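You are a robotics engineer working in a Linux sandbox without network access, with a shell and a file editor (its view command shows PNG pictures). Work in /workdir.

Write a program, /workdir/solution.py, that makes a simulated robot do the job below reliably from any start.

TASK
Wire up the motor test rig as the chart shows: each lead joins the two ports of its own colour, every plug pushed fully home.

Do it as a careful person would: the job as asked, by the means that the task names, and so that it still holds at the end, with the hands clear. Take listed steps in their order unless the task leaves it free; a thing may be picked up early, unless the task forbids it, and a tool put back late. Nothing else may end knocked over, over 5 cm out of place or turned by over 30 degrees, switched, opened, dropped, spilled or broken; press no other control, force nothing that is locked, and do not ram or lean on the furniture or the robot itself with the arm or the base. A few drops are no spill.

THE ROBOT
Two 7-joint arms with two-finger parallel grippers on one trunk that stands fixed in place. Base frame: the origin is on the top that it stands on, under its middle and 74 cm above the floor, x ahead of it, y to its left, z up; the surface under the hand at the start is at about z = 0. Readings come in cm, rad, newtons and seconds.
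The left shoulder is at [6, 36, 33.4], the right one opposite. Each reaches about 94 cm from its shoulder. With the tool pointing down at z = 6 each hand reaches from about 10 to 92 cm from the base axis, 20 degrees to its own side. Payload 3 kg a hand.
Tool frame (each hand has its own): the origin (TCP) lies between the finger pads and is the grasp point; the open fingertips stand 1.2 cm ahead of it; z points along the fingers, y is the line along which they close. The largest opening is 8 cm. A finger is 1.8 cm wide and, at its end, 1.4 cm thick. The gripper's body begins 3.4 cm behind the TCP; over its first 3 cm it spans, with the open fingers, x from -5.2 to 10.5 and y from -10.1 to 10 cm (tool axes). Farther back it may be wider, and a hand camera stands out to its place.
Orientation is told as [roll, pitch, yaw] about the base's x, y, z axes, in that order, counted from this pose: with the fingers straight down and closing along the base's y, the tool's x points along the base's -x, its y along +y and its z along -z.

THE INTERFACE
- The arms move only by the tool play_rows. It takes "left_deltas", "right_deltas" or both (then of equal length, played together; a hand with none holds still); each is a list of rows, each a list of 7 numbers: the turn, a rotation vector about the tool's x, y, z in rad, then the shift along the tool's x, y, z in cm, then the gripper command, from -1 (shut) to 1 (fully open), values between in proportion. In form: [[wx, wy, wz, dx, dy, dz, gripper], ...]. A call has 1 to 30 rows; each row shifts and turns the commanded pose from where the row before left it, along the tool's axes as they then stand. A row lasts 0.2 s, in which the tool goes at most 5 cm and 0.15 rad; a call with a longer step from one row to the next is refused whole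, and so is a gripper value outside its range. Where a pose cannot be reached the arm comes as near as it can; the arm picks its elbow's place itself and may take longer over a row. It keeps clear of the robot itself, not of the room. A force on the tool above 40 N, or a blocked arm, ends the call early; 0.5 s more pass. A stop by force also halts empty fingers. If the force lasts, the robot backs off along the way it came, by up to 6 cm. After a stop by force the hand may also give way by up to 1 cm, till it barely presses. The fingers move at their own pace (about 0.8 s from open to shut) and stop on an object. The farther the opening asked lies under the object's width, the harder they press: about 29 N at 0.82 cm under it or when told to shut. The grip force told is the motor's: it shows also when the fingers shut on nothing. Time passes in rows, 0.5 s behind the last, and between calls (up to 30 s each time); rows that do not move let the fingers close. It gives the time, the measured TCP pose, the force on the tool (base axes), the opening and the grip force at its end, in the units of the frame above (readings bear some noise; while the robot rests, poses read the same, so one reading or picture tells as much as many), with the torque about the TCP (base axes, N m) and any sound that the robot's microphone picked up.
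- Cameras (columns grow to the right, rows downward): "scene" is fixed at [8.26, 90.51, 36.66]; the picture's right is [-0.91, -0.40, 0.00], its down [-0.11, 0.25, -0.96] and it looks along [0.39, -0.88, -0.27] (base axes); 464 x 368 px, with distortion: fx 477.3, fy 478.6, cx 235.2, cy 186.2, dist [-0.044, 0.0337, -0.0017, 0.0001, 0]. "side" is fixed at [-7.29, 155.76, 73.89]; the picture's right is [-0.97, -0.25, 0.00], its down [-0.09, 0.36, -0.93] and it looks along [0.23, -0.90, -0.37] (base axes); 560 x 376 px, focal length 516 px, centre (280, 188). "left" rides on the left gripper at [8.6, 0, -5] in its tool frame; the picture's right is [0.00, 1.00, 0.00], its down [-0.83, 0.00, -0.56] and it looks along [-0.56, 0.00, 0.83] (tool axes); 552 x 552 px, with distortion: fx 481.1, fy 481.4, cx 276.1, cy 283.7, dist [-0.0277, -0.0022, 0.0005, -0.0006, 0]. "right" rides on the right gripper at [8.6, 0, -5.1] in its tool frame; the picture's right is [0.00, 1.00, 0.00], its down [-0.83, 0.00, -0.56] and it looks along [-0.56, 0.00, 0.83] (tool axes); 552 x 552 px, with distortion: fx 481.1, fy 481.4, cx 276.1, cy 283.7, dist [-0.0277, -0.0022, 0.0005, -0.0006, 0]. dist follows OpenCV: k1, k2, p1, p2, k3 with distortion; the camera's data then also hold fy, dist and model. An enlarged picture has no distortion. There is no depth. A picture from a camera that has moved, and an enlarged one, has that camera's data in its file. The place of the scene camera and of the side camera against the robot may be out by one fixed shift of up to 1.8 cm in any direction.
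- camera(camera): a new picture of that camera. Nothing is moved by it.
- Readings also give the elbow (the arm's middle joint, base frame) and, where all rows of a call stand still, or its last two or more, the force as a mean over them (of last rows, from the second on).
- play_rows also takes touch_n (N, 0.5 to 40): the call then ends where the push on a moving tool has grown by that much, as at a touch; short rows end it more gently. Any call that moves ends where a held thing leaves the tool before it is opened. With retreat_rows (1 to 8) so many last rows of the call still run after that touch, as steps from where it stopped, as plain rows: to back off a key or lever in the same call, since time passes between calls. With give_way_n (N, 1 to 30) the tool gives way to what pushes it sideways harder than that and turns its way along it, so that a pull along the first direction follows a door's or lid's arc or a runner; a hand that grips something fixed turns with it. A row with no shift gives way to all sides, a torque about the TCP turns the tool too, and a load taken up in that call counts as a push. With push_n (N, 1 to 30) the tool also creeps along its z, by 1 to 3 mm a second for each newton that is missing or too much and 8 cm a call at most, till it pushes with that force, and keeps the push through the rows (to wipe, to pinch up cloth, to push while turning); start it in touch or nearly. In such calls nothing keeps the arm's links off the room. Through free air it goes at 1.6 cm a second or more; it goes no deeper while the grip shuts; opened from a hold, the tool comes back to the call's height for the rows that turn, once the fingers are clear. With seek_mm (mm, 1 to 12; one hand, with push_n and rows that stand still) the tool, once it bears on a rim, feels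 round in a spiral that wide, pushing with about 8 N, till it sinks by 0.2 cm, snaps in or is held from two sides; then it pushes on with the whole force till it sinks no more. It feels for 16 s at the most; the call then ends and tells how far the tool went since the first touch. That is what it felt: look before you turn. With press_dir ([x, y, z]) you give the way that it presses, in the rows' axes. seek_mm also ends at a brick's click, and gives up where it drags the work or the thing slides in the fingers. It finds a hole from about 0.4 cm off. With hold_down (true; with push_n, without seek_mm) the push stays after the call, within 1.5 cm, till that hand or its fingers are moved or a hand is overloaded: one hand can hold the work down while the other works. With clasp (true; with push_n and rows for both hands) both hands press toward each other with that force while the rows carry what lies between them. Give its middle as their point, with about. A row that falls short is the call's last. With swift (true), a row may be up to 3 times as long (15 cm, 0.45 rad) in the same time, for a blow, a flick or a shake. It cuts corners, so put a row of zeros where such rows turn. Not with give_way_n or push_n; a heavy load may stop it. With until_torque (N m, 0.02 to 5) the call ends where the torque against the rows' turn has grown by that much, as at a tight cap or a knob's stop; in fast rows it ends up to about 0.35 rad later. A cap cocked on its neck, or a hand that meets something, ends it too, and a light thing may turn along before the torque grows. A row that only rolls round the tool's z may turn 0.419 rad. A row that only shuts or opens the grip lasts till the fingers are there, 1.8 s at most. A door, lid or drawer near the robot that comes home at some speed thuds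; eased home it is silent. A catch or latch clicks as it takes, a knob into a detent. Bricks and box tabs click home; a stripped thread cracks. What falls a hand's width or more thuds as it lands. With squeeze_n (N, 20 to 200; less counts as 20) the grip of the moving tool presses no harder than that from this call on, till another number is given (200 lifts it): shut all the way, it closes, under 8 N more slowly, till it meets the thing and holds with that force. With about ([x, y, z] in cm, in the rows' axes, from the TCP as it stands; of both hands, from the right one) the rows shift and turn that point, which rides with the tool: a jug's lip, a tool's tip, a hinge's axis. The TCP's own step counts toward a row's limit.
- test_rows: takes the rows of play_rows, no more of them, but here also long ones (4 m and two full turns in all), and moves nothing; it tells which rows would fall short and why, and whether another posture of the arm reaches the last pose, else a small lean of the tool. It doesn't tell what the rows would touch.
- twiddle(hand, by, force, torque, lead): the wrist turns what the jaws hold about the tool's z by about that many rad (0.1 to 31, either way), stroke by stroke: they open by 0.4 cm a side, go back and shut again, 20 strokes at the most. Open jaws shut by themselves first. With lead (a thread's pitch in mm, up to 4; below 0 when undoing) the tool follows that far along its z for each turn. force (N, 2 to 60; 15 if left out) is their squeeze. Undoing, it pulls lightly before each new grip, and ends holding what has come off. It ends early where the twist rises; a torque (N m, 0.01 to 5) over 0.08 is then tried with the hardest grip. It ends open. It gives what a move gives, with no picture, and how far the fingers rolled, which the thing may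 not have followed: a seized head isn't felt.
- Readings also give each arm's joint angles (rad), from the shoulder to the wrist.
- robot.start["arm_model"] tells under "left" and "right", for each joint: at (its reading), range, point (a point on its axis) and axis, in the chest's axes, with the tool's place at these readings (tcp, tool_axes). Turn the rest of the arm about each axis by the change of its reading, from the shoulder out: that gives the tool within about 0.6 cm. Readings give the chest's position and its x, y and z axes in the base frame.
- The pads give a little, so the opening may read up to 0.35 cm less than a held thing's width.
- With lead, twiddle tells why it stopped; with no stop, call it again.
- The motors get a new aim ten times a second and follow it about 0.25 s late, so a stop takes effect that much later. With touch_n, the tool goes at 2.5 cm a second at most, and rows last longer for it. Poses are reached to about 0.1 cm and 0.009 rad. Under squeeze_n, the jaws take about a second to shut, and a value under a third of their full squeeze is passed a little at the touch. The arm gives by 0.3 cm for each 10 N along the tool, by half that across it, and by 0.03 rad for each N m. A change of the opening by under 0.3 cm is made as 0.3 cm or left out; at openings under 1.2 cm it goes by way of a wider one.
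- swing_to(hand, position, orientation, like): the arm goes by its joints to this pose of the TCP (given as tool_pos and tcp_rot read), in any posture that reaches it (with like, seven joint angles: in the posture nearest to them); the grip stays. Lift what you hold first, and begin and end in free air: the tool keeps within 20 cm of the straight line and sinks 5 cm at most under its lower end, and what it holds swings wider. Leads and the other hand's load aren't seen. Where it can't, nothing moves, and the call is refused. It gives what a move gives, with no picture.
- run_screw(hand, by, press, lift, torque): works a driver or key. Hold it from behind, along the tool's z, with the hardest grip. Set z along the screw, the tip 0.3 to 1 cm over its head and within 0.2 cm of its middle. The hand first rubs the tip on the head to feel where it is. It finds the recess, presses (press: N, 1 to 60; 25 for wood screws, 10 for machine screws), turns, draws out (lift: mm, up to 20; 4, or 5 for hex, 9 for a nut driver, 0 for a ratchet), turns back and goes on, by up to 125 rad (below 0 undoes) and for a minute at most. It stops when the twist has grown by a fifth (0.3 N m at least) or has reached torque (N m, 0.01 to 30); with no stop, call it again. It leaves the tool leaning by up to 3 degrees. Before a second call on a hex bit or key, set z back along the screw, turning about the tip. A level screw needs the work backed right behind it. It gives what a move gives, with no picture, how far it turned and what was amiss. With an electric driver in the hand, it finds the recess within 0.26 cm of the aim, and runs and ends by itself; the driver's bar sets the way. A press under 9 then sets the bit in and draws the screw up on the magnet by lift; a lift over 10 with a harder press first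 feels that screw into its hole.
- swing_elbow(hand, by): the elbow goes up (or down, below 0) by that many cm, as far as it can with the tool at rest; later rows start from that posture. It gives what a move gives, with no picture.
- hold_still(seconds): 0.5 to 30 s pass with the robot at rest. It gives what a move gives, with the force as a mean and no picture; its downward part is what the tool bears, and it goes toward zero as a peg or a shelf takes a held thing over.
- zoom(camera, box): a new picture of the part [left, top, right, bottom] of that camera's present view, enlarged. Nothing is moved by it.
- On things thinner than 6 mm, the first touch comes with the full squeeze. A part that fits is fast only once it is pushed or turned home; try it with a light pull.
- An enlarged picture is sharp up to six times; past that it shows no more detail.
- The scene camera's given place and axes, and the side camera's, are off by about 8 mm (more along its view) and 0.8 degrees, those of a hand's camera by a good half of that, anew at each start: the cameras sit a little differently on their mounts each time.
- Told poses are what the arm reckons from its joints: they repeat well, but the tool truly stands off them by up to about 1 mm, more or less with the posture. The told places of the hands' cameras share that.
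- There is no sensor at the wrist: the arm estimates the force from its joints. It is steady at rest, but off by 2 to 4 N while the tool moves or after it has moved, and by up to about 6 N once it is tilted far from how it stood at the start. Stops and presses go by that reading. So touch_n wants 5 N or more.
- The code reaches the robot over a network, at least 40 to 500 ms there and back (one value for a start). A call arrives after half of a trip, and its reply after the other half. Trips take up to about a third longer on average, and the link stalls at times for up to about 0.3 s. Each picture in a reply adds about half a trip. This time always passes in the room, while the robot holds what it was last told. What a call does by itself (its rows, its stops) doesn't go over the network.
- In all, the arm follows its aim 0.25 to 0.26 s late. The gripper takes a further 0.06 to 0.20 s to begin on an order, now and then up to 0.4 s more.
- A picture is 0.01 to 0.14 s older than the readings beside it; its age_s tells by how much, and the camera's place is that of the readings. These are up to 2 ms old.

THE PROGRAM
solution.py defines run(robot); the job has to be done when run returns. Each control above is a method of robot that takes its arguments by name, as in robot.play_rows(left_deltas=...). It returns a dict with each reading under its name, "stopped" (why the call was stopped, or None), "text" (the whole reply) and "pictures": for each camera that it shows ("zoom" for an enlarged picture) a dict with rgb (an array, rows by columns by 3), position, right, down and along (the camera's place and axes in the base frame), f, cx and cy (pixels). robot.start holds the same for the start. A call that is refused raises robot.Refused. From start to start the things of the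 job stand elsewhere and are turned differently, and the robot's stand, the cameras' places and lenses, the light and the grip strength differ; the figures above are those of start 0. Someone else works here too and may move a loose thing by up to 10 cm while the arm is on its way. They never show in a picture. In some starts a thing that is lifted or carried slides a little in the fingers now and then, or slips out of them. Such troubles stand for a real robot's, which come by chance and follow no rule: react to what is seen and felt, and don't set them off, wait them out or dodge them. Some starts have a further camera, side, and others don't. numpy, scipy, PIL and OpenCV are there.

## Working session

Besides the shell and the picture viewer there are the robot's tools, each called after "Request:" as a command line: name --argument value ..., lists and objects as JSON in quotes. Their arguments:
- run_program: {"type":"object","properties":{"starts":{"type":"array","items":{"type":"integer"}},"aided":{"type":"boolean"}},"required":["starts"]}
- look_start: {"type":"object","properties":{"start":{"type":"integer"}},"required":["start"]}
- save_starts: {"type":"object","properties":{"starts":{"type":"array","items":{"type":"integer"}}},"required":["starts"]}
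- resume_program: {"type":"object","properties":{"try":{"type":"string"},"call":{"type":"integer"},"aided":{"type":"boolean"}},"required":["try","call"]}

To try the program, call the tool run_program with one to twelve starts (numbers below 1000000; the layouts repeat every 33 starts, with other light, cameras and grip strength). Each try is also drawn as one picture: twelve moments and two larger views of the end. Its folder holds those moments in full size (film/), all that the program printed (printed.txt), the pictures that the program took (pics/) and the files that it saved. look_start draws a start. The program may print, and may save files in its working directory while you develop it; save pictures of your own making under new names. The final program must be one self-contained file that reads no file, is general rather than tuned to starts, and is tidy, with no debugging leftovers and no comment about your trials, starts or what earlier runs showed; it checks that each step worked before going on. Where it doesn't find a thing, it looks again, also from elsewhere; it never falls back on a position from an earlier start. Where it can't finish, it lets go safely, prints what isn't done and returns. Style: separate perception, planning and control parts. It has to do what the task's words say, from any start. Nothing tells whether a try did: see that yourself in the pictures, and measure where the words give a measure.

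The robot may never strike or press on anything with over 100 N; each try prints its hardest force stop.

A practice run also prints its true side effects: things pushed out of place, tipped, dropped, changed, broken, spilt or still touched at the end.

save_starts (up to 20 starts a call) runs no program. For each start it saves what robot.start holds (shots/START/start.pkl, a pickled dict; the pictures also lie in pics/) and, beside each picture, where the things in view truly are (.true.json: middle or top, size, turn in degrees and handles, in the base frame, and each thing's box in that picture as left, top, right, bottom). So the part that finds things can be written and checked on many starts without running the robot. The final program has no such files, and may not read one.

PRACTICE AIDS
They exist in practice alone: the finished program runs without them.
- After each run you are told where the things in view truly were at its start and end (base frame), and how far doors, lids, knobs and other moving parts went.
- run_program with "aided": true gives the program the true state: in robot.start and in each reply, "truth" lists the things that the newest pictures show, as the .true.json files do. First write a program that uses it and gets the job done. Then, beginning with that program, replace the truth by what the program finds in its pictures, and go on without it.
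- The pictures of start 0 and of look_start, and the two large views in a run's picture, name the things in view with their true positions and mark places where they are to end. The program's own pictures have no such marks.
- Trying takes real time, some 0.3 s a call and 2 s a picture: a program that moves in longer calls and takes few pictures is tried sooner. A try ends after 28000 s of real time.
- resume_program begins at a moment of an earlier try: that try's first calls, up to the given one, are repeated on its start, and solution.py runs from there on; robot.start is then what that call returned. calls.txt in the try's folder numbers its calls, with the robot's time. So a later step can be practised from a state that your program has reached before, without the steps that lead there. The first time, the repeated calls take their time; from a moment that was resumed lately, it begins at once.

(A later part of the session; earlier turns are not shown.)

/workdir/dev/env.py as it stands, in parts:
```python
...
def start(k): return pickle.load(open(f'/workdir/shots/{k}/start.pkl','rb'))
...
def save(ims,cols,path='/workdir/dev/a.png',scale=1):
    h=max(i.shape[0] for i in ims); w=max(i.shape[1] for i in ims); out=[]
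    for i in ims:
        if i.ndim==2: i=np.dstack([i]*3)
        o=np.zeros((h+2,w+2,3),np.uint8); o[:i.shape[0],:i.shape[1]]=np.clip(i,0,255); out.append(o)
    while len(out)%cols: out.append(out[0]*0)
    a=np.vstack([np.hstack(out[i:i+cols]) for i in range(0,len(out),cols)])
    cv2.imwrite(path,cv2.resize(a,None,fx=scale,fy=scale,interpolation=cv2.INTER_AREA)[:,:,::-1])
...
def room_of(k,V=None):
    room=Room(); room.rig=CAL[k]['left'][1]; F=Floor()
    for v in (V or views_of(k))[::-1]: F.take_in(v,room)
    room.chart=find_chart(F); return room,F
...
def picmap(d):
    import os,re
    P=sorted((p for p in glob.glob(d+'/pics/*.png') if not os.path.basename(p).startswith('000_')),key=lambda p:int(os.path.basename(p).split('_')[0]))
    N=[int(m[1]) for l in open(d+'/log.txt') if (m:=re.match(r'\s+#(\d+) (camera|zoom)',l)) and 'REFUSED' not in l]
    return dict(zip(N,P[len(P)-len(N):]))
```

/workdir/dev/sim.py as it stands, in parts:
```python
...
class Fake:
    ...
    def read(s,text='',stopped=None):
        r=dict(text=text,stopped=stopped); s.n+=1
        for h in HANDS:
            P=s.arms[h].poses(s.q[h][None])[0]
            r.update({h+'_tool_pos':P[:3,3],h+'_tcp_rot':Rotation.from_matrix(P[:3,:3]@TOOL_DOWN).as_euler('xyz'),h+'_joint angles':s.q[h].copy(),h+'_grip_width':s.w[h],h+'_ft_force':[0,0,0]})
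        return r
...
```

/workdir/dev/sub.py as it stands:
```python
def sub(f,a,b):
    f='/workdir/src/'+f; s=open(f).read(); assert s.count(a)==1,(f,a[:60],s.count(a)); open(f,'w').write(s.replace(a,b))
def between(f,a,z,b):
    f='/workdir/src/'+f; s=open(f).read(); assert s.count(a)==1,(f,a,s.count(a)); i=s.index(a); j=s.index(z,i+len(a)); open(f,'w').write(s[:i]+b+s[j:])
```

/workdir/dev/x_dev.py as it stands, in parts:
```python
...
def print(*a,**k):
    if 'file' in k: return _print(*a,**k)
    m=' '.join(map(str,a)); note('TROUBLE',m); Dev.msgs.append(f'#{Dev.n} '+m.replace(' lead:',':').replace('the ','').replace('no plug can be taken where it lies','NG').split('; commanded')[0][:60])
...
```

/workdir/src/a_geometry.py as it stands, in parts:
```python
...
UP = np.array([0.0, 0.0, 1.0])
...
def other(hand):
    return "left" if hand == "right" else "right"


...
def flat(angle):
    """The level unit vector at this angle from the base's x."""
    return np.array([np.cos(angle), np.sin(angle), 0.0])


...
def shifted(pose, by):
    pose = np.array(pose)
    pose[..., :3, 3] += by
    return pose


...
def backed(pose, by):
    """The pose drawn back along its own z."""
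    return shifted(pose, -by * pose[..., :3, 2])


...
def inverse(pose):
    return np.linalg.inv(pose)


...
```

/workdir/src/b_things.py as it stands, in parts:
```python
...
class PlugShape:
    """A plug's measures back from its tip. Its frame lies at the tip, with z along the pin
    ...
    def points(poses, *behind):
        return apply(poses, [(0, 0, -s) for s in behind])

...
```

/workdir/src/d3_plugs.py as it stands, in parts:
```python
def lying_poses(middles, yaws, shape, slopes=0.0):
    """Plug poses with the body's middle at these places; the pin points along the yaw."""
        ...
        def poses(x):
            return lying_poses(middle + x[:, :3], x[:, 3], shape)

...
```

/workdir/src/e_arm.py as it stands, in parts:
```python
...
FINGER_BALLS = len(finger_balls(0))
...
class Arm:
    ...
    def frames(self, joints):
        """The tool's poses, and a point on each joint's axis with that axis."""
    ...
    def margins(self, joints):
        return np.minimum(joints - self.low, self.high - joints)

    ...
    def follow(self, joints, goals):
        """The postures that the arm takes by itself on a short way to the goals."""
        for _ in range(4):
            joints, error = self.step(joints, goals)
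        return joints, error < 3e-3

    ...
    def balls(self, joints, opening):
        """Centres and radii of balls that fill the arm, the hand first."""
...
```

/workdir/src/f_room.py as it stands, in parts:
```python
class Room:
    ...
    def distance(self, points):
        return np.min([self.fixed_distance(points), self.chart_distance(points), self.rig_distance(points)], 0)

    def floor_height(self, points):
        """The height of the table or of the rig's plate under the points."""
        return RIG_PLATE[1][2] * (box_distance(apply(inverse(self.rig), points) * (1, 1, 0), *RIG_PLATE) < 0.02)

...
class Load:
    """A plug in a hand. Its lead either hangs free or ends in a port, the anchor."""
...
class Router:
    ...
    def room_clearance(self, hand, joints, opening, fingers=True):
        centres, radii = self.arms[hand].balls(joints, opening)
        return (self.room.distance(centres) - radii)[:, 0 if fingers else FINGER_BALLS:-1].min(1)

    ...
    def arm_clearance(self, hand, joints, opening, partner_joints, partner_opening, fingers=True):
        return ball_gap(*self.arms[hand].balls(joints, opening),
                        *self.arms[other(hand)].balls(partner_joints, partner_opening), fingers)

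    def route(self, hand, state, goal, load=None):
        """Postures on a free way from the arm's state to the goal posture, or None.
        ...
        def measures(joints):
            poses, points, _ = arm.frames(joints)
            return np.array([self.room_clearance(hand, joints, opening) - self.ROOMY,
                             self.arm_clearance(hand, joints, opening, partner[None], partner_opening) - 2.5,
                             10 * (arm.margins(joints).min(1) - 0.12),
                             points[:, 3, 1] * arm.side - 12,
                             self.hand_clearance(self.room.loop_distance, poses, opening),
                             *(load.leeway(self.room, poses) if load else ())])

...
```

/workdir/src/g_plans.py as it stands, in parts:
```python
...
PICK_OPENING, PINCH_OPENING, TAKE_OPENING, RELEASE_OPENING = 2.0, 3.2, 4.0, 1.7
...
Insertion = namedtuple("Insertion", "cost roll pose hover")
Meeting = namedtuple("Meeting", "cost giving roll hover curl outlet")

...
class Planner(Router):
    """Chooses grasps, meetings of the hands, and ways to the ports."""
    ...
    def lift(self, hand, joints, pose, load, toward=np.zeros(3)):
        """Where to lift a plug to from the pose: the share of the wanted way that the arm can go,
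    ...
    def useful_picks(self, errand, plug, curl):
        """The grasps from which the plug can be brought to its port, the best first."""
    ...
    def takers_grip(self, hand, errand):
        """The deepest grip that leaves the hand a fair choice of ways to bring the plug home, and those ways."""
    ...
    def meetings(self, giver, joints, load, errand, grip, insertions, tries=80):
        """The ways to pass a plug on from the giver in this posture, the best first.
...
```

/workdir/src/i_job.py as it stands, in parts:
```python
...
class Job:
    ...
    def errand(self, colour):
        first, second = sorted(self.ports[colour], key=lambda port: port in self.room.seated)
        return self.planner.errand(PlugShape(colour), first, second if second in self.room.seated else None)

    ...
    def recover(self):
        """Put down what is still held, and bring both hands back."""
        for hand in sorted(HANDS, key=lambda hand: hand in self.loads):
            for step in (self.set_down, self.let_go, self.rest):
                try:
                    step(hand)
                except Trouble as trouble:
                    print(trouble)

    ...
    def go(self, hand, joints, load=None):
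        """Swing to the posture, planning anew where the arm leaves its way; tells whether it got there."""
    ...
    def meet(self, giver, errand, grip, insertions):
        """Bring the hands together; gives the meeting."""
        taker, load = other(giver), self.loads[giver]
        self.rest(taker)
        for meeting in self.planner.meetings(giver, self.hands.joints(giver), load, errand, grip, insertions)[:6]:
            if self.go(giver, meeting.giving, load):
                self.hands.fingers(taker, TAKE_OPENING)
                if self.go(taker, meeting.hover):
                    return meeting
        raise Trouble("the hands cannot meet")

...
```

View /workdir/runs/095_start160/film.png

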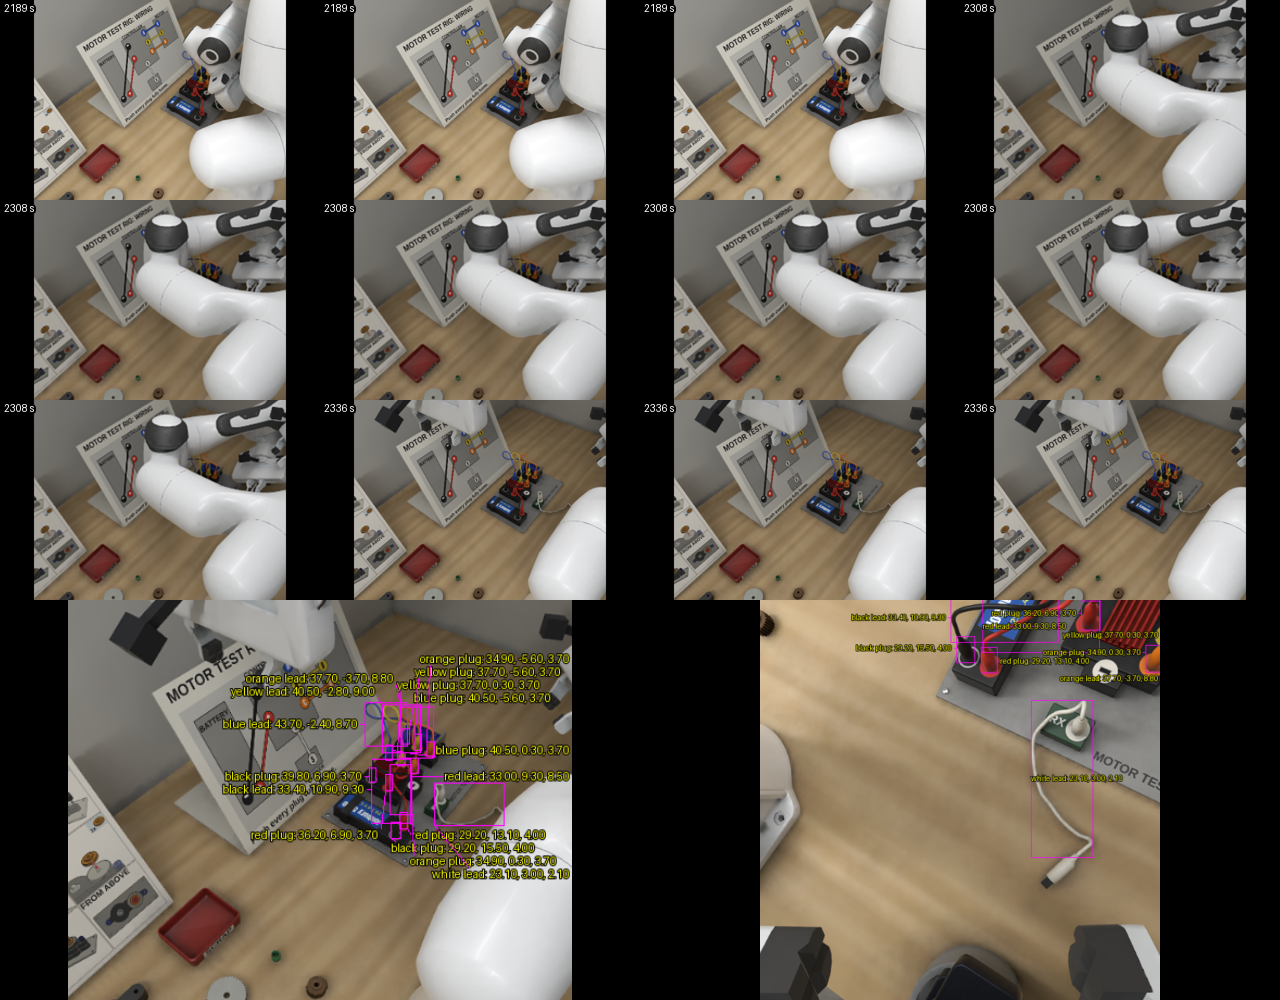

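View /workdir/start0/pics/000_side.png

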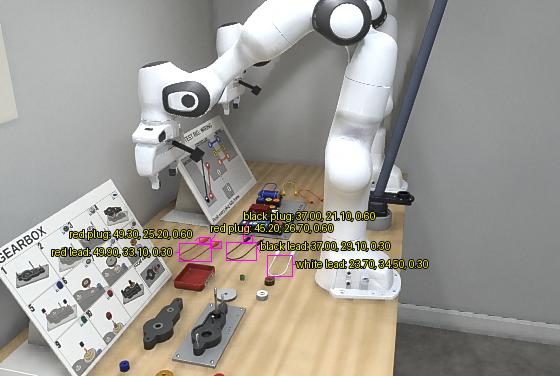

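```bash
cd /workdir; grep -n "room_clearance" src/*.py | cut -c1-190; grep -n "def meetings" -A62 src/g_plans.py
```

```text
src/f_room.py:100:    def room_clearance(self, hand, joints, opening, fingers=True):
src/f_room.py:122:            return np.array([self.room_clearance(hand, joints, opening) - self.ROOMY,
src/g_plans.py:143:        room = np.minimum(self.room_clearance(hand, joints, opening, False), self.room_clearance(hand, hover, opening))
src/g_plans.py:161:        free = (self.room_clearance(hand, postures, 1, False) > 0.3) & self.clear_of_partner(hand, postures, 1)
src/g_plans.py:218:        room = np.minimum(self.room_clearance(hand, postures, opening),
440:    def meetings(self, giver, joints, load, errand, grip, insertions, tries=80):
441-        """The ways to pass a plug on from the giver in this posture, the best first.
442-
443-        The taker comes along the plug from behind, with the cable hanging out between its fingers."""
444-        taker, pull = other(giver), turning_cost(load.anchor)
445-        now = self.arms[giver].poses(joints[None])[0]
446-        cost, gives, takes, rolls, cables = self.meeting_poses(giver, load, grip, (now @ load.hold)[:3, 3])
447-        outlets = np.sign(np.sum(takes[:, :3, 0] * cables, 1))
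448-        curls = ((gives[:, :3, :3] @ load.curl)[:, None] @ takes[:, :3, :3])[:, 0]
449-        curls = unit(curls + 0.4 * outlets[:, None] * (1, 0, 0))
450-        onward = np.array([np.where(np.abs(np.sin(rolls - way.roll)) * load.shape.keyed < 0.01, way.cost, np.inf)
451-                           + errand.curls[taker][bearing_of(curls @ way.pose[:3, :3].T)]
452-                           + pull * angle_between(takes, way.pose) for way in insertions])
453-        cost += (outlets > 0) * (4 if load.shape.keyed else 2)          # there the cable may hang before the camera
454-        guess = cost + onward.min(0) + pull * angle_between(gives, now)
455-        best = cheapest(guess, 20 * tries)
456-        for poses, opening in ((gives[best], PICK_OPENING), (takes[best], TAKE_OPENING)):
457-            room = self.hand_clearance(self.room.distance, poses, opening)
458-            loops = self.hand_clearance(self.room.loop_distance, poses, opening)
459-            tightness = np.where(room > 0.5, 0.3 * np.maximum(2 - room, 0) + 0.5 * np.maximum(-loops, 0), np.inf)
460-            cost[best] += tightness
461-            guess[best] += tightness
462-        best = best[cheapest(guess[best] + self.random.uniform(0, 1, len(best)), tries)]
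463-        if not len(best):
464-            return []
465-        ways = [insertions[i] for i in onward[:, best].argmin(0)]
466-        giving, _, giving_cost = self.approaches(giver, gives[best], PICK_OPENING, HOVER, joints, pull)
467-        goals = np.array([way.hover for way in ways])
468-        taking, hover, taking_cost = self.approaches(taker, takes[best], TAKE_OPENING, HOVER, goals, pull)
469-        taking_cost += self.winding(taker, taking, goals, curls[best], errand.anchor)
470-        giving_cost += self.winding(giver, joints, giving, -load.hold[:3, 2], errand.anchor)
471-        cost = cost[best] + giving_cost + taking_cost + [
472-            way.cost + errand.curls[taker][bearing_of(way.pose[:3, :3] @ curl)] for way, curl in zip(ways, curls[best])]
473-        cost[self.arm_clearance(taker, taking, TAKE_OPENING, giving, PICK_OPENING, False) < 0.3] = np.inf
474-        return ranked(map(Meeting, cost, giving, rolls[best], hover, curls[best], outlets[best]))
475-
476-    def can_take(self, giving, taking):
477-        """Whether the taker can come to its pose without touching the room or the giver at its own."""
478-        poses = np.array([backed(taking, back) for back in (0, 2, 4)])
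479-        return min(hands_gap(inverse(giving) @ poses).min(),
480-                   self.hand_clearance(self.room.distance, poses, TAKE_OPENING).min()) > 0
481-
482-    def meeting_poses(self, giver, load, grip, near):
483-        """Random meetings in which the hands form a V: their cost, the giver's and the taker's poses,
484-        the taker's roll about the plug, and which way the cable hangs."""
485-        side = self.arms[giver].side
486-        links, gaps = hand_links(load.hold, grip)
487-        choice = self.random.choice(np.flatnonzero(gaps >= min(gaps.max(), 0.8)), len(self.slants[giver]))
488-        gives = self.slants[giver]
489-        pointing = (gives[:, :3, :3] @ links[choice, :3, 2:3])[..., 0]
490-        fit = (pointing[:, 2] < -0.3) & (side * pointing[:, 1] > -0.1) & (gaps[choice] > 0.4)
491-        gives, choice = gives[fit], choice[fit]
492-        plugs = gives @ load.hold
493-        cost, ends, cables = self.meeting_places(load, plugs[:, :3, 2], near)
494-        gives = shifted(gives, ends - apply(plugs, (0, 0, -load.shape.end)))
495-        takes = gives @ links[choice]
496-        askew = np.abs(np.sum(unit(np.cross(plugs[:, :3, 2], cables)) * takes[:, :3, 0], 1))
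497-        cost += 2 * askew + side * (gives[:, 1, 2] - takes[:, 1, 2]) + 0.6 * np.maximum(2 - gaps[choice], 0)
498-        fit = np.isfinite(cost) & (askew < 0.6)
499-        return cost[fit], gives[fit], takes[fit], ROLLS[choice[fit]], cables[fit]
500-
501-    def meeting_places(self, load, axes, near):
502-        """Random places for the ends of plugs that point along the axes: their cost, the places,
```

```bash
cd /workdir; cat > dev/t_up.py <<'E'
exec(open('/workdir/dev/env.py').read())
room,F=room_of(28); room.pairs=[(0,3),(1,4),(2,5),(9,8),(10,7),(11,6)]
for p in (0,1,2,3,4,5,6,7,9,10,11): room.seated[p]=np.zeros(3)
P=Planner(start(0),room,F); L=np.array([0.695,0.244,0.188,2.562,0.874,1.145,0.22]); A=P.arms['right']
for j,w in (([1.117,-0.14,0.264,2.845,-2.292,0.333,0.171],3),([1.12,-0.36,0.27,2.96,-2.08,0.23,-0.02],6)):
    j=np.array(j); c,r=A.balls(j[None],w); d=room.distance(c)[0]-r; print('room',d.min(),d.argmin(),len(d),c[0,d.argmin()],'arm',P.arm_clearance('right',j[None],w,L[None],1.1))
    pose=A.poses(j[None])[0]; poses=np.array([shifted(backed(pose,b),u*UP) for b,u in ((4,0),(3,3),(0,4),(0,0))]); q,ok=A.follow(np.tile(j,(4,1)),poses)
    print(ok,A.margins(q).min(1),P.room_clearance('right',q,w),P.arm_clearance('right',q,w,L[None],1.1))
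    for k in range(4):
        t=time.time(); way=P.route('right',dict(right=(j,w),left=(L,1.1)),P.rests['right'])
        print(k,round(time.time()-t,1),way and [A.frames(np.array([q]))[1][0,2,1].round(1) for q in way])
E
python3 dev/t_up.py; sed -i 's/\[:, 0 if fingers else FINGER_BALLS:-1\]/[:, 0 if fingers else FINGER_BALLS:]/' src/f_room.py; python3 dev/t_up.py
```

```text
room 0.8441719142675632 41 65 [ 4.03  2.12 23.15] arm [3.08]
[ True  True  True  True] [0.09 0.09 0.16 0.19] [-1.51 -2.39  0.31  0.84] [5.92 4.56 3.36 3.08]
0 13.0 None
1 14.0 None
2 14.9 None
3 14.6 None
room -2.1930547720731894 58 65 [ 11.65 -23.95  41.53] arm [5.87]
[ True False  True  True] [-0.08 -0.15  0.    0.08] [-8.2  -9.25 -5.77 -2.19] [7.61 7.28 5.29 5.87]
0 7.1 [np.float64(-47.8), np.float64(-49.9), np.float64(-53.7), np.float64(-53.9), np.float64(-50.2), np.float64(-35.7)]
1 5.2 [np.float64(-47.6), np.float64(-53.2), np.float64(-53.3), np.float64(-52.8), np.float64(-51.7), np.float64(-41.2), np.float64(-35.7)]
2 1.5 [np.float64(-48.0), np.float64(-51.6), np.float64(-53.5), np.float64(-35.7)]
3 5.3 [np.float64(-48.8), np.float64(-54.0), np.float64(-35.7)]
room 0.8441719142675632 41 65 [ 4.03  2.12 23.15] arm [3.08]
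[ True  True  True  True] [0.09 0.09 0.16 0.19] [-1.51 -2.39  0.31  0.84] [5.92 4.56 3.36 3.08]
0 14.5 None
1 14.9 None
2 15.2 None
3 14.3 None
room -2.1930547720731894 58 65 [ 11.65 -23.95  41.53] arm [5.87]
[ True False  True  True] [-0.08 -0.15  0.    0.08] [-8.2  -9.25 -5.77 -2.19] [7.61 7.28 5.29 5.87]
0 13.3 None
1 7.6 [np.float64(-47.3), np.float64(-51.2), np.float64(-52.4), np.float64(-52.1), np.float64(-51.8), np.float64(-51.4), np.float64(-41.2), np.float64(-35.7)]
2 13.5 [np.float64(-48.4), np.float64(-51.1), np.float64(-52.2), np.float64(-52.0), np.float64(-50.6), np.float64(-47.9), np.float64(-40.3), np.float64(-35.7)]
3 6.1 [np.float64(-48.9), np.float64(-51.4), np.float64(-51.7), np.float64(-50.3), np.float64(-35.7)]
```

```bash
cd /workdir; cat dev/t_m.py | cut -c1-260; sed -n 500,530p src/g_plans.py; grep -n "def useful_picks" -A26 src/g_plans.py; grep -n "def takers_grip" -A14 src/g_plans.py
```

```text
exec(open('/workdir/dev/env.py').read())
room,F=room_of(0); P=Planner(start(0),room,F); sh=PlugShape('white'); room.seated[9]=np.array([1.,0,0])
E=P.errand(sh,8,9); plug=make_pose((20,10,.6))@turn('z',1.)@turn('y',np.pi/2)
pk=P.picks(sh,plug)[0]; hold=inverse(pk.pose)@plug
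grip,ins=P.takers_grip(other(pk.hand),E)
for a in (-60,-47,-25,0,25,47,70):
    c=make_pose((0,0,1.)); h=c@turn('y',a*DEG)@inverse(c)@hold; L=Load(sh,h,E.anchor)
    M=P.meetings(pk.hand,pk.hover,L,E,grip,ins); print(a,len(M),M and round(M[0].cost,1),end=' ')
    if M: g=P.arms[pk.hand].poses(M[0].giving[None])[0]; print(P.can_take(g,g@h@turn('z',M[0].roll)@inverse(grip)),P.can_take(g,g@hold@turn('z',M[0].roll)@inverse(grip)),end='')
    print()

    def meeting_places(self, load, axes, near):
        """Random places for the ends of plugs that point along the axes: their cost, the places,
        and which way the cable hangs."""
        if load.anchor is None:
            ends = self.random.uniform((18, -28, Load.HANG), (42, 28, Load.HANG + 4), axes.shape)
            cables = np.tile(-UP, (len(axes), 1))
            cost = 0.4 * np.maximum(7 - self.room.rig_distance(ends * (1, 1, 0)), 0)
        else:
            ends = load.anchor + self.random.uniform((-14, -14, 6), (14, 14, 17), axes.shape)
            cables = unit(unit(load.anchor + 3 * UP - ends) - 0.5 * UP)
            span = length(ends - 2 * axes - load.anchor - 5 * UP)
            cost = np.where(span < 14, 0.15 * np.abs(span - 11), np.inf)
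        doubling = np.maximum(np.sum(axes * cables, 1) - 0.45, 0) + np.maximum(-axes[:, 2] - 0.55, 0)
        return cost + 0.08 * length(ends - near) + 5 * doubling, ends, cables

    # --- laying the free end down ------------------------------------------------------------------

    def awkwardness(self, colour, places, yaws):
        """How hard a plug would be to take that lay at each place and pointed along its yaw."""
        heights = self.room.floor_height(places)
        tools = np.array([tool_pose(place + 1.5 * flat(yaw) + (height + 1.9) * UP, yaw)
                          for place, yaw, height in zip(places, yaws, heights)])
        rooms = [self.hand_clearance(self.room.distance, tools @ turn("z", flip), PICK_OPENING) for flip in (0, np.pi)]
        return (8 * (np.max(rooms, 0) < 0.3) + 1 * (np.min(rooms, 0) < 0.3) + 2 * heights + self.dislike(places)
                + 6 * self.floor.sample(places, self.floor.crowding(colour))
                + 0.5 * np.maximum(2 - self.room.loop_distance(places + 3 * UP), 0))

    def layings(self, shape, port):
        """For each bearing from the port, the cost of laying the lead's free plug down there.
        The plug comes to rest some way off that bearing, so the neighbouring ones count too."""
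323:    def useful_picks(self, errand, plug, curl):
324-        """The grasps from which the plug can be brought to its port, the best first."""
325-        picks, tried = [], set()
326-        takers = {hand: self.takers_grip(other(hand), errand) for hand in HANDS}
327-        for pick in self.picks(errand.shape, plug):
328-            if (pick.hand, pick.way[0]) not in tried and takers[pick.hand]:
329-                tried.add((pick.hand, pick.way[0]))
330-                load = Load(errand.shape, inverse(pick.pose) @ plug, errand.anchor, curl @ pick.pose[:3, :3])
331-                share, _, joints = self.lift(pick.hand, pick.hover, pick.pose, load)
332-                for meeting in self.meetings(pick.hand, joints, load, errand, *takers[pick.hand], tries=30)[:1]:
333-                    picks.append(pick._replace(cost=pick.cost + 6 * (1 - share) + meeting.cost))
334-        return ranked(picks)
335-
336-    # --- plugging in -------------------------------------------------------------------------------
337-
338-    def errand(self, shape, port, anchor_port):
339-        """The cable should keep off the open ports, and tend to where the lead's other plug is to be."""
340-        place, anchor = self.room.port(port), None if anchor_port is None else self.room.port(anchor_port)
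341-        roots = np.array([place] if anchor is None else [place, (place + anchor) / 2])
342-        cables = (roots[:, None, None] + np.arange(2, 8)[:, None, None] * BEARINGS).reshape(-1, len(BEARINGS), 3)
343-        curls = sum(np.maximum(1 - length((cables - self.room.port(index))[..., :2]).min(0) / 3, 0)
344-                    for index in range(PORT_COUNT) if index != port and index not in self.room.seated)
345-        if anchor is not None:
346-            curls = curls + np.maximum(BEARINGS @ unit(place - anchor), 0)
347-            return Errand(shape, port, anchor_port, anchor, None, dict.fromkeys(HANDS, curls))
348-        costs, starts = self.layings(shape, port), place + LAYING_WAY[0][0] * BEARINGS
349-        layings = {hand: costs + 1.5 * self.crampedness(hand, starts, 5) for hand in HANDS}
380:    def takers_grip(self, hand, errand):
381-        """The deepest grip that leaves the hand a fair choice of ways to bring the plug home, and those ways."""
382-        options = []
383-        for shallowness, depth in enumerate(GRIP_DEPTHS):
384-            grip = inline_hold(errand.shape, depth)
385-            insertions = self.insertions(hand, errand, grip, ROLLS, play=0.2)
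386-            if insertions:
387-                options.append((shallowness ** 2 - np.sqrt(len(insertions)), grip, insertions))
388-        return ranked(options)[0][1:] if options else None
389-
390-    def entries(self, errand, load, tool, favoured):
391-        """Ways to bring a plug over its port, each as shifts from the tool's pose at the seat.
392-
393-        They come straight down and, to push away a cable that may lie there, from the side by turns."""
394-        shape, mouth = errand.shape, self.room.port(errand.port) + 2 * UP
```

```bash
cd /workdir; cat > /tmp/e.py <<'E'
exec(open('/workdir/dev/sub.py').read())
sub('f_room.py','''[:, 0 if fingers else FINGER_BALLS:]''','''[:, 0 if fingers else FINGER_BALLS:-1]''')
sub('f_room.py','''                             points[:, 3, 1] * arm.side - 12,
''','''                             points[:, 3, 1] * arm.side - 12,       # the elbow keeps off the trunk,
                             points[:, 2, 1] + 47.5,                # and the upper arm off the wall
''')
sub('g_plans.py','''"cost giving roll hover curl outlet")''','''"cost giving leaving taking hover roll curl outlet")''')
sub('g_plans.py','''giving, _, giving_cost =''','''giving, leaving, giving_cost =''')
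sub('g_plans.py','''map(Meeting, cost, giving, rolls[best], hover, curls[best], outlets[best]))
''','''map(Meeting, cost, giving, leaving, taking, hover, rolls[best], curls[best], outlets[best]))

    def can_leave(self, giver, meeting):
        """Whether the giver will find a way back from the meeting."""
        state = {giver: (meeting.leaving, PICK_OPENING + 1), other(giver): (meeting.taking, 1.1)}
        return self.route(giver, state, self.rests[giver]) is not None
''')
sub('i_job.py','''            if self.go(giver, meeting.giving, load):
''','''            if self.planner.can_leave(giver, meeting) and self.go(giver, meeting.giving, load):
''')
sub('i_job.py','''for step in (self.set_down, self.let_go, self.rest):''','''for step in (self.set_down, self.let_go, self.rest, self.rest):''')
E
python3 /tmp/e.py; cat > dev/t_lv.py <<'E'
exec(open('/workdir/dev/env.py').read())
from multiprocessing import Pool
def one(a):
    k,col,port,anch,seed=a
    room,F=R[k]; room.pairs=[(0,3),(1,4),(2,5),(9,8),(10,7),(11,6)]; room.seated={p:np.zeros(3) for p in ((0,1,2,3,4,5) if port>5 else ())}
    room.seated[anch]=np.zeros(3); P=Planner(start(k),room,F); sh=PlugShape(col); E=P.errand(sh,port,anch); rg=np.random.default_rng(seed)
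    for _ in range(40):
        b=rg.uniform(0,6.28); c=E.anchor*(1,1,0)+rg.uniform(8,15)*flat(b)
        if room.distance(c+2*UP)<1.7: continue
        plug=lying_poses(c+(room.floor_height(c)+.55)*UP,[b+rg.normal(0,.9)],sh)[0]
        U=P.useful_picks(E,plug,np.zeros(3))
        if U: break
    else: return a,None
    pk=U[0]; L=Load(sh,inverse(pk.pose)@plug,E.anchor); j=P.lift(pk.hand,pk.hover,pk.pose,L)[2]
    M=P.meetings(pk.hand,j,L,E,*P.takers_grip(other(pk.hand),E)); out=[]
    for m in M[:6]:
        t=time.time(); ok=P.can_leave(pk.hand,m); out.append((ok,round(time.time()-t,1)))
        if ok: break
    return a,pk.hand,len(M),out
R={k:room_of(k) for k in (0,6,20)}
jobs=[(k,*c,s) for k in R for c,n in ((('white',8,9),8),(('red',7,10),3),(('black',6,11),2),(('orange',5,2),3)) for s in range(n)]
with Pool(2) as p: res=p.map(one,jobs,1)
for r in res:
    if r[1] is None or len(r[3])!=1 or not r[3][0][0] or r[3][0][1]>2: print(r)
print(len(res))
E
time OMP_NUM_THREADS=1 OPENBLAS_NUM_THREADS=1 timeout 550 python3 dev/t_lv.py
```

```text
((0, 'white', 8, 9, 1), 'right', 17, [(False, 12.0), (True, 0.5)])
((6, 'white', 8, 9, 2), None)
48
real	1m17.620s
user	2m25.412s
sys	0m1.083s
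```

View /workdir/runs/093_start153/film.png

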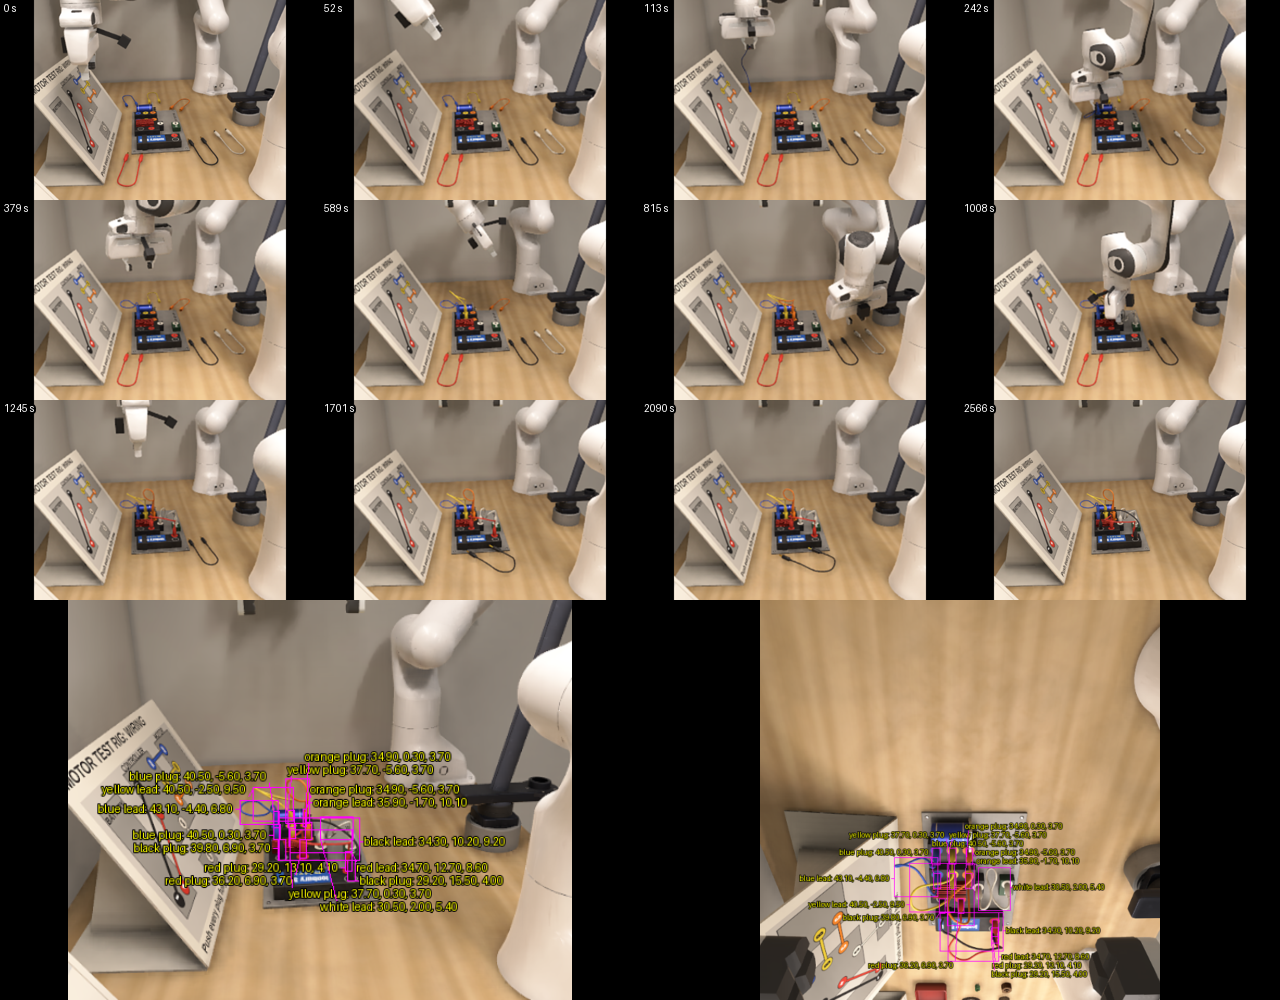

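```bash
cd /workdir; cat > dev/zv.py <<'E'
# zv.py RUN from to : the plain hand pictures between two picture numbers
exec(open('/workdir/dev/env.py').read())
import os
d='/workdir/runs/'+sys.argv[1]; ims=[]
num=lambda p:int(os.path.basename(p).split('_')[0])
for p in sorted(glob.glob(d+'/pics/*.png'),key=num):
    if int(sys.argv[2])<=num(p)<=int(sys.argv[3]) and ('zoom' not in p or len(sys.argv)>4):
        im=np.clip(cv2.resize(cv2.imread(p)[:,:,::-1],(360,360),interpolation=cv2.INTER_AREA)*1.2,0,255).astype(np.uint8); cv2.putText(im,os.path.basename(p)[:-4],(3,16),0,.55,(255,0,255),1); ims.append(im)
print(len(ims)); save(ims[:20],5,scale=.85)
E
python3 dev/zv.py 093_start153 800 1550; grep -n "def pinches" -B32 -A28 src/g_plans.py
```

```text
12
277-            strain[~self.clear_of_partner(hand, joints, opening)] = np.inf
278-            picks += [Pick(cost + more, hand, way, pose, posture)
279-                      for (cost, way, pose), posture, more in zip(grasps, hover, strain)]
280-        return ranked(picks)
281-
282-    def picks(self, shape, plug):
283-        """The grasps by the plug's front end that leave room for the other hand, the best first."""
284-        grasps = []
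285-        for flip, lean in itertools.product((0, np.pi), np.arange(-12, 19, 6) * DEG):
286-            options = []
287-            for bank in np.array((0, -8, 8, -16, 16)) * DEG:
288-                pose = self.front_grasp(shape, plug, flip, lean, bank)
289-                if pose is not None:
290-                    bite = FINGERTIP - apply(inverse(pose) @ plug, -(shape.pin + FRONT_GRIP / 2) * UP)[2]
291-                    options.append((12 * max(0.3 - bite, 0) + 3 * (abs(lean) + abs(bank)), (flip, lean, bank), pose))
292-            for cost, way, pose in ranked(options)[:2]:
293-                gaps = hand_links(inverse(pose) @ plug, inline_hold(shape, GRIP_DEPTHS[0]))[1]
294-                if gaps.max() > 0.7:
295-                    grasps.append((cost + np.mean(gaps < 0.8), way, pose))
296-        return self.reachable(grasps, PICK_OPENING)
297-
298-    def on_lead(self, shape, plug):
299-        """(place, yaw) of spots anywhere on a loose lead, of which this may be a plug."""
300-        return [(place + self.room.floor_height(place) * UP, yaw) for place, yaw in self.floor.strands(shape.colour)
301-                if plug is None or length(place - shape.centre(plug)) < 15]
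302-
303-    @staticmethod
304-    def at_plug(shape, plug):
305-        """(place, yaw) of spots on and just behind a plug."""
306-        return [(place, np.arctan2(plug[1, 2], plug[0, 2]))
307-                for place in shape.points(plug, *np.arange(shape.pin + 0.7, shape.end + 2, 0.7))]
308-
309:    def pinches(self, spots):
310-        """The grasps of a lead at these spots, the best first.
311-
312-        Jaws that come in askew turn the lead as they shut; jaws that lean take it with their lower corners."""
313-        grasps = []
314-        for (place, yaw), flip, skew, lean in itertools.product(spots, (0, np.pi), np.arange(-45, 46, 15) * DEG,
315-                                                                np.array((0, 15, -15, 30, -30)) * DEG):
316-            pose = tool_pose(place, yaw + flip + skew, lean) @ make_pose((0.6 * np.sign(lean), 0, 0))
317-            pose = self.lowered(pose, PINCH_OPENING, (1.6, -0.05 if lean else 0.1), 0.02)
318-            if pose is not None:
319-                cramped = max(8 - self.room.distance(backed(pose, 8)[:3, 3]), 0)
320-                grasps.append((2 * abs(skew) + 5 * abs(lean) + 0.2 * cramped, None, pose))
321-        return self.reachable(grasps, PINCH_OPENING, 3)
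322-
323-    def useful_picks(self, errand, plug, curl):
324-        """The grasps from which the plug can be brought to its port, the best first."""
325-        picks, tried = [], set()
326-        takers = {hand: self.takers_grip(other(hand), errand) for hand in HANDS}
327-        for pick in self.picks(errand.shape, plug):
328-            if (pick.hand, pick.way[0]) not in tried and takers[pick.hand]:
329-                tried.add((pick.hand, pick.way[0]))
330-                load = Load(errand.shape, inverse(pick.pose) @ plug, errand.anchor, curl @ pick.pose[:3, :3])
331-                share, _, joints = self.lift(pick.hand, pick.hover, pick.pose, load)
332-                for meeting in self.meetings(pick.hand, joints, load, errand, *takers[pick.hand], tries=30)[:1]:
333-                    picks.append(pick._replace(cost=pick.cost + 6 * (1 - share) + meeting.cost))
334-        return ranked(picks)
335-
336-    # --- plugging in -------------------------------------------------------------------------------
337-
```

View /workdir/dev/a.png

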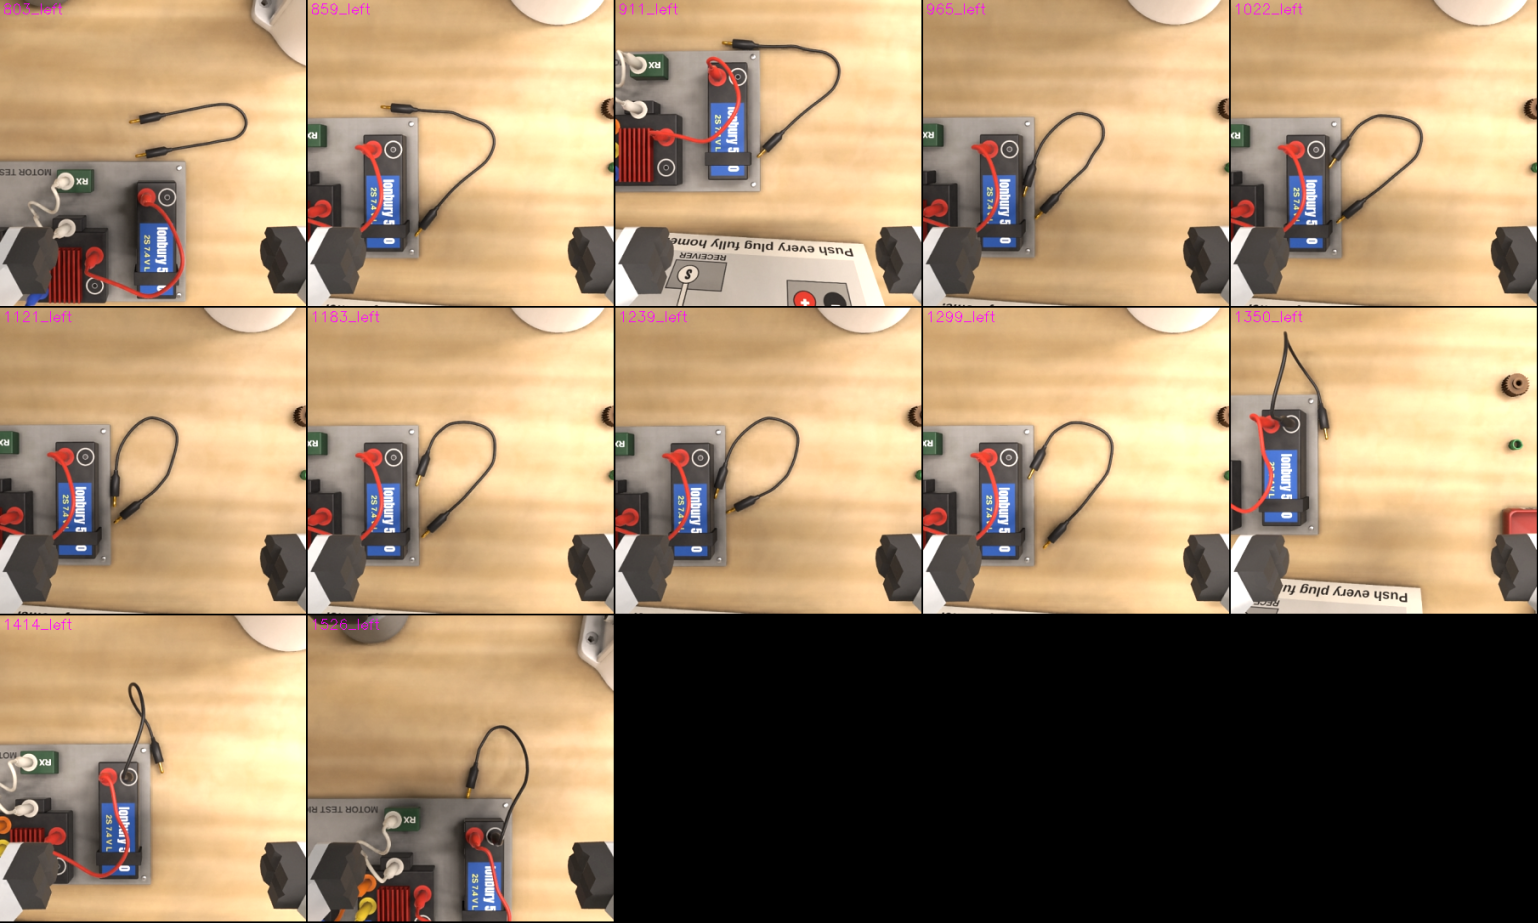

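```bash
cd /workdir; sed -n 533,615p src/g_plans.py; sed -n 234,282p src/g_plans.py
```

```text
    def layings(self, shape, port):
        """For each bearing from the port, the cost of laying the lead's free plug down there.
        The plug comes to rest some way off that bearing, so the neighbouring ones count too."""
        foot, yaws = self.room.port(port) * (1, 1, 0), np.arctan2(BEARINGS[:, 1], BEARINGS[:, 0])
        costs = np.mean([self.awkwardness(shape.colour, foot + far * BEARINGS, yaws) for far in (9, 11, 13, 15)], 0)
        weights = np.maximum(BEARINGS @ BEARINGS.T - np.cos(45 * DEG), 0)
        track = foot + np.arange(10, 25)[:, None, None] * BEARINGS
        crowding = self.floor.sample(track, self.floor.crowding(shape.colour)).mean(0)
        costs = weights @ costs / weights.sum(1) + 2 * crowding
        return np.where(self.room.distance(track + 1.5 * UP).min(0) > 0.9, costs + self.laid[port], np.inf)

    def lay_downs(self, hand, errand, insertions, curl):
        """Ways to the port that draw the lead's free plug over a bare patch till it lies there, the best
        first. Each is its first posture, its poses, and the insertion that it leads to."""
        options, tries = [], np.zeros(len(BEARINGS))
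        for way in insertions:
            costs = laying_costs(errand.layings[hand], way.pose[:3, :3] @ curl)
            options += [(way.cost + cost - costs.min(), bearing, way) for bearing, cost in enumerate(costs)]
        for _, bearing, way in ranked(options):
            out, tries[bearing] = BEARINGS[bearing], tries[bearing] + 1
            for lean in np.array((0, 20, 40)) * DEG if tries[bearing] < 6 else ():
                poses = [shifted(tilted(way.pose, np.cross(out, UP) * lean * far / 21), far * out + z * UP)
                         for far, z in LAYING_WAY]
                backward = chained(poses[::-1], 4)
                postures = self.follows(hand, way.hover, backward)
                if len(postures) == len(backward):
                    yield postures[-1], poses, way
                    break

    def bare_patches(self, colour, near):
        """Where a loose lead may be laid: the cost, the place of its held part, and the way it is drawn there."""
        places, yaws = grid((8, -36), (48, 37), 2, 0), np.arange(0, 360, 45) * DEG
        costs = np.mean([self.awkwardness(colour, places.reshape(-1, 3), np.full(places[..., 0].size, yaw))
                         for yaw in yaws[::2]], 0).reshape(places.shape[:2])
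        costs = np.float32(costs + 0.3 * np.maximum(18 - places[..., 0], 0))
        patches = []
        for place, yaw in itertools.product(places[1:-1:2, 1:-1:2].reshape(-1, 3), yaws):
            strip = place + apply(turn("z", yaw), grid((-18, -4), (4.1, 4.1), 2, 0).reshape(-1, 3))
            cells = (strip - places[0, 0])[:, 1::-1] / 2
            if (cells >= 0).all() and (cells <= np.array(costs.shape[::-1]) - 1).all():
                patches.append((2 * lookup(costs, cells).mean() + 0.06 * length(place - near), place, flat(yaw)))
        return ranked(patches)

    def patches_around(self, load, near):
        """The same for a plug whose lead is plugged in at its other end."""
        outs = np.tile(BEARINGS, (4, 1))
        places = load.anchor * (1, 1, 0) + np.repeat((10, 12, 14, 16), len(BEARINGS))[:, None] * outs
        yaws = np.arctan2(outs[:, 1], outs[:, 0])
        costs = np.mean([self.awkwardness(load.shape.colour, places + off, yaws) for off in ring(2.5, 6)], 0)
        free = np.min([self.room.distance(places + far * outs + 1.5 * UP) for far in (-2, 0, 2)], 0) > 0.9
        return ranked(zip(np.where(free, costs + 0.15 * length(places - near), np.inf), places, outs))

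    def set_downs(self, hand, joints, load):
        """Ways to put a held lead on the table, the best first: each its first posture and its poses."""
        near = self.arms[hand].poses(joints[None])[0, :3, 3] * (1, 1, 0)
        tail = load.curl if load.hold[2, 2] > 0.7 else -load.hold[:3, 2]
        if load.anchor is None:
            patches, run, drop = self.bare_patches(load.shape.colour, near), 16, Load.HANG
        else:
            patches, run, drop = self.patches_around(load, near), 2, 6
        patches = [(cost + 0.5 * self.crampedness(hand, place - np.outer((0, run), out)).max(), place, out)
                   for cost, place, out in patches]
        for _, place, out in ranked(patches)[:40]:
            height = self.room.floor_height(place) + max(FINGERTIP, load.hold[2, 3]) + 0.5
            poses = np.array([tool_pose(height * UP, yaw) for yaw in np.arange(0, 360, 30) * DEG])
            poses = shifted(poses, place - load.shape.centre(poses @ load.hold) * (1, 1, 0))
            low, _, cost = self.approaches(hand, poses, 6, HOVER, joints, turning_cost(load.anchor))
            cost += self.winding(hand, joints, low, tail, load.anchor) - 2 * (poses @ load.hold)[:, :3, 2] @ out
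            for _, posture, pose in ranked(zip(cost, low, poses))[:3]:
                way = [shifted(pose, drop * UP - run * out), shifted(pose, 2 * UP - out), pose]
                backward = chained(way[::-1], 4)
                postures = self.follows(hand, posture, backward)
                if len(postures) == len(backward) and self.load_clearance(chained(way, 0.5), load).min() > 0.2:
                    yield postures[-1], way
                    break
        balls = finger_balls(opening)
        return (self.room.distance(apply(poses, balls[:, :3])) - balls[:, 3]).min(-1)

    # --- picking up --------------------------------------------------------------------------------

    def lowered(self, pose, opening, bites, play):
        """The tool over a thing at the pose's place, with some play left to the room and the fingertips
        past that place by the greater of the bites, or at least by the lesser; or None."""
        poses = np.array([backed(pose, FINGERTIP - past) for past in np.arange(*bites, -0.04)])
        free = np.minimum(self.finger_clearance(poses, opening), self.finger_clearance(poses, 1.1)) > play
        return poses[free.argmax()] if free.any() else None

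    def front_grasp(self, shape, plug, flip, lean, bank, play=0.1):
        """The tool's pose that has the pads on the plug's front end. It is square to the plug but for
        the lean, which is over 0 toward the cable, and banks about it to keep a finger over an edge."""
        pitch = -np.cos(flip) * (lean + np.arcsin(plug[2, 2]))
        place = apply(plug, (0, 0, -shape.pin - FRONT_GRIP / 2))
        pose = tilted(tool_pose(place, np.arctan2(plug[1, 2], plug[0, 2]) + flip, pitch), bank * plug[:3, 2])
        pose = pose @ make_pose((-np.cos(flip) * (PAD - FRONT_GRIP) / 2, 0, 0))
        return self.lowered(pose, PICK_OPENING, (0.6, -0.05), play)

    def clutter(self, tools, opening):
        """The cost of what lies under the open fingers: cables give way, but plugs do not."""
        strip = grid((-1, opening / 2 + 0.05), (1.01, opening / 2 + 1.5), 0.2, FINGERTIP).reshape(-1, 3)
        points = apply(tools, np.vstack([strip, strip * (1, -1, 1)]))
        leads, plugs = (self.floor.sample(points, cover).mean(-1) for cover in self.floor.cover())
        return np.where(plugs < 0.15, 20 * leads + 80 * plugs, np.inf)

    def reachable(self, grasps, opening, back=HOVER):
        """Picks from (cost, way, pose) of grasps, the best first. Places of repeated failures are left out."""
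        poses = np.array([pose for *_, pose in grasps]).reshape(-1, 4, 4)
        dislikes = self.dislike(poses[:, :3, 3])
        fit = (dislikes < 4.5) & (self.hand_clearance(self.room.distance, poses, opening) > 0)
        for far in np.arange(0.7, back, 0.7):
            fit &= self.finger_clearance(backed(poses, far), opening) > 0
        loops = np.maximum(-self.hand_clearance(self.room.loop_distance, poses, opening), 0)
        costs = np.where(fit, dislikes + self.clutter(poses, opening) + 0.4 * loops, np.inf)
        grasps = ranked((cost + more, way, pose) for (cost, way, pose), more in zip(grasps, costs))[:200]
        picks = []
        for hand in HANDS if grasps else ():
            poses = np.array([pose for *_, pose in grasps])
            joints, hover, strain = self.approaches(hand, poses, opening, back)
            strain += 15 * np.maximum(np.abs(joints[:, 0]) - 1.3, 0)
            strain[~self.clear_of_partner(hand, joints, opening)] = np.inf
            picks += [Pick(cost + more, hand, way, pose, posture)
                      for (cost, way, pose), posture, more in zip(grasps, hover, strain)]
        return ranked(picks)

    def picks(self, shape, plug):
```

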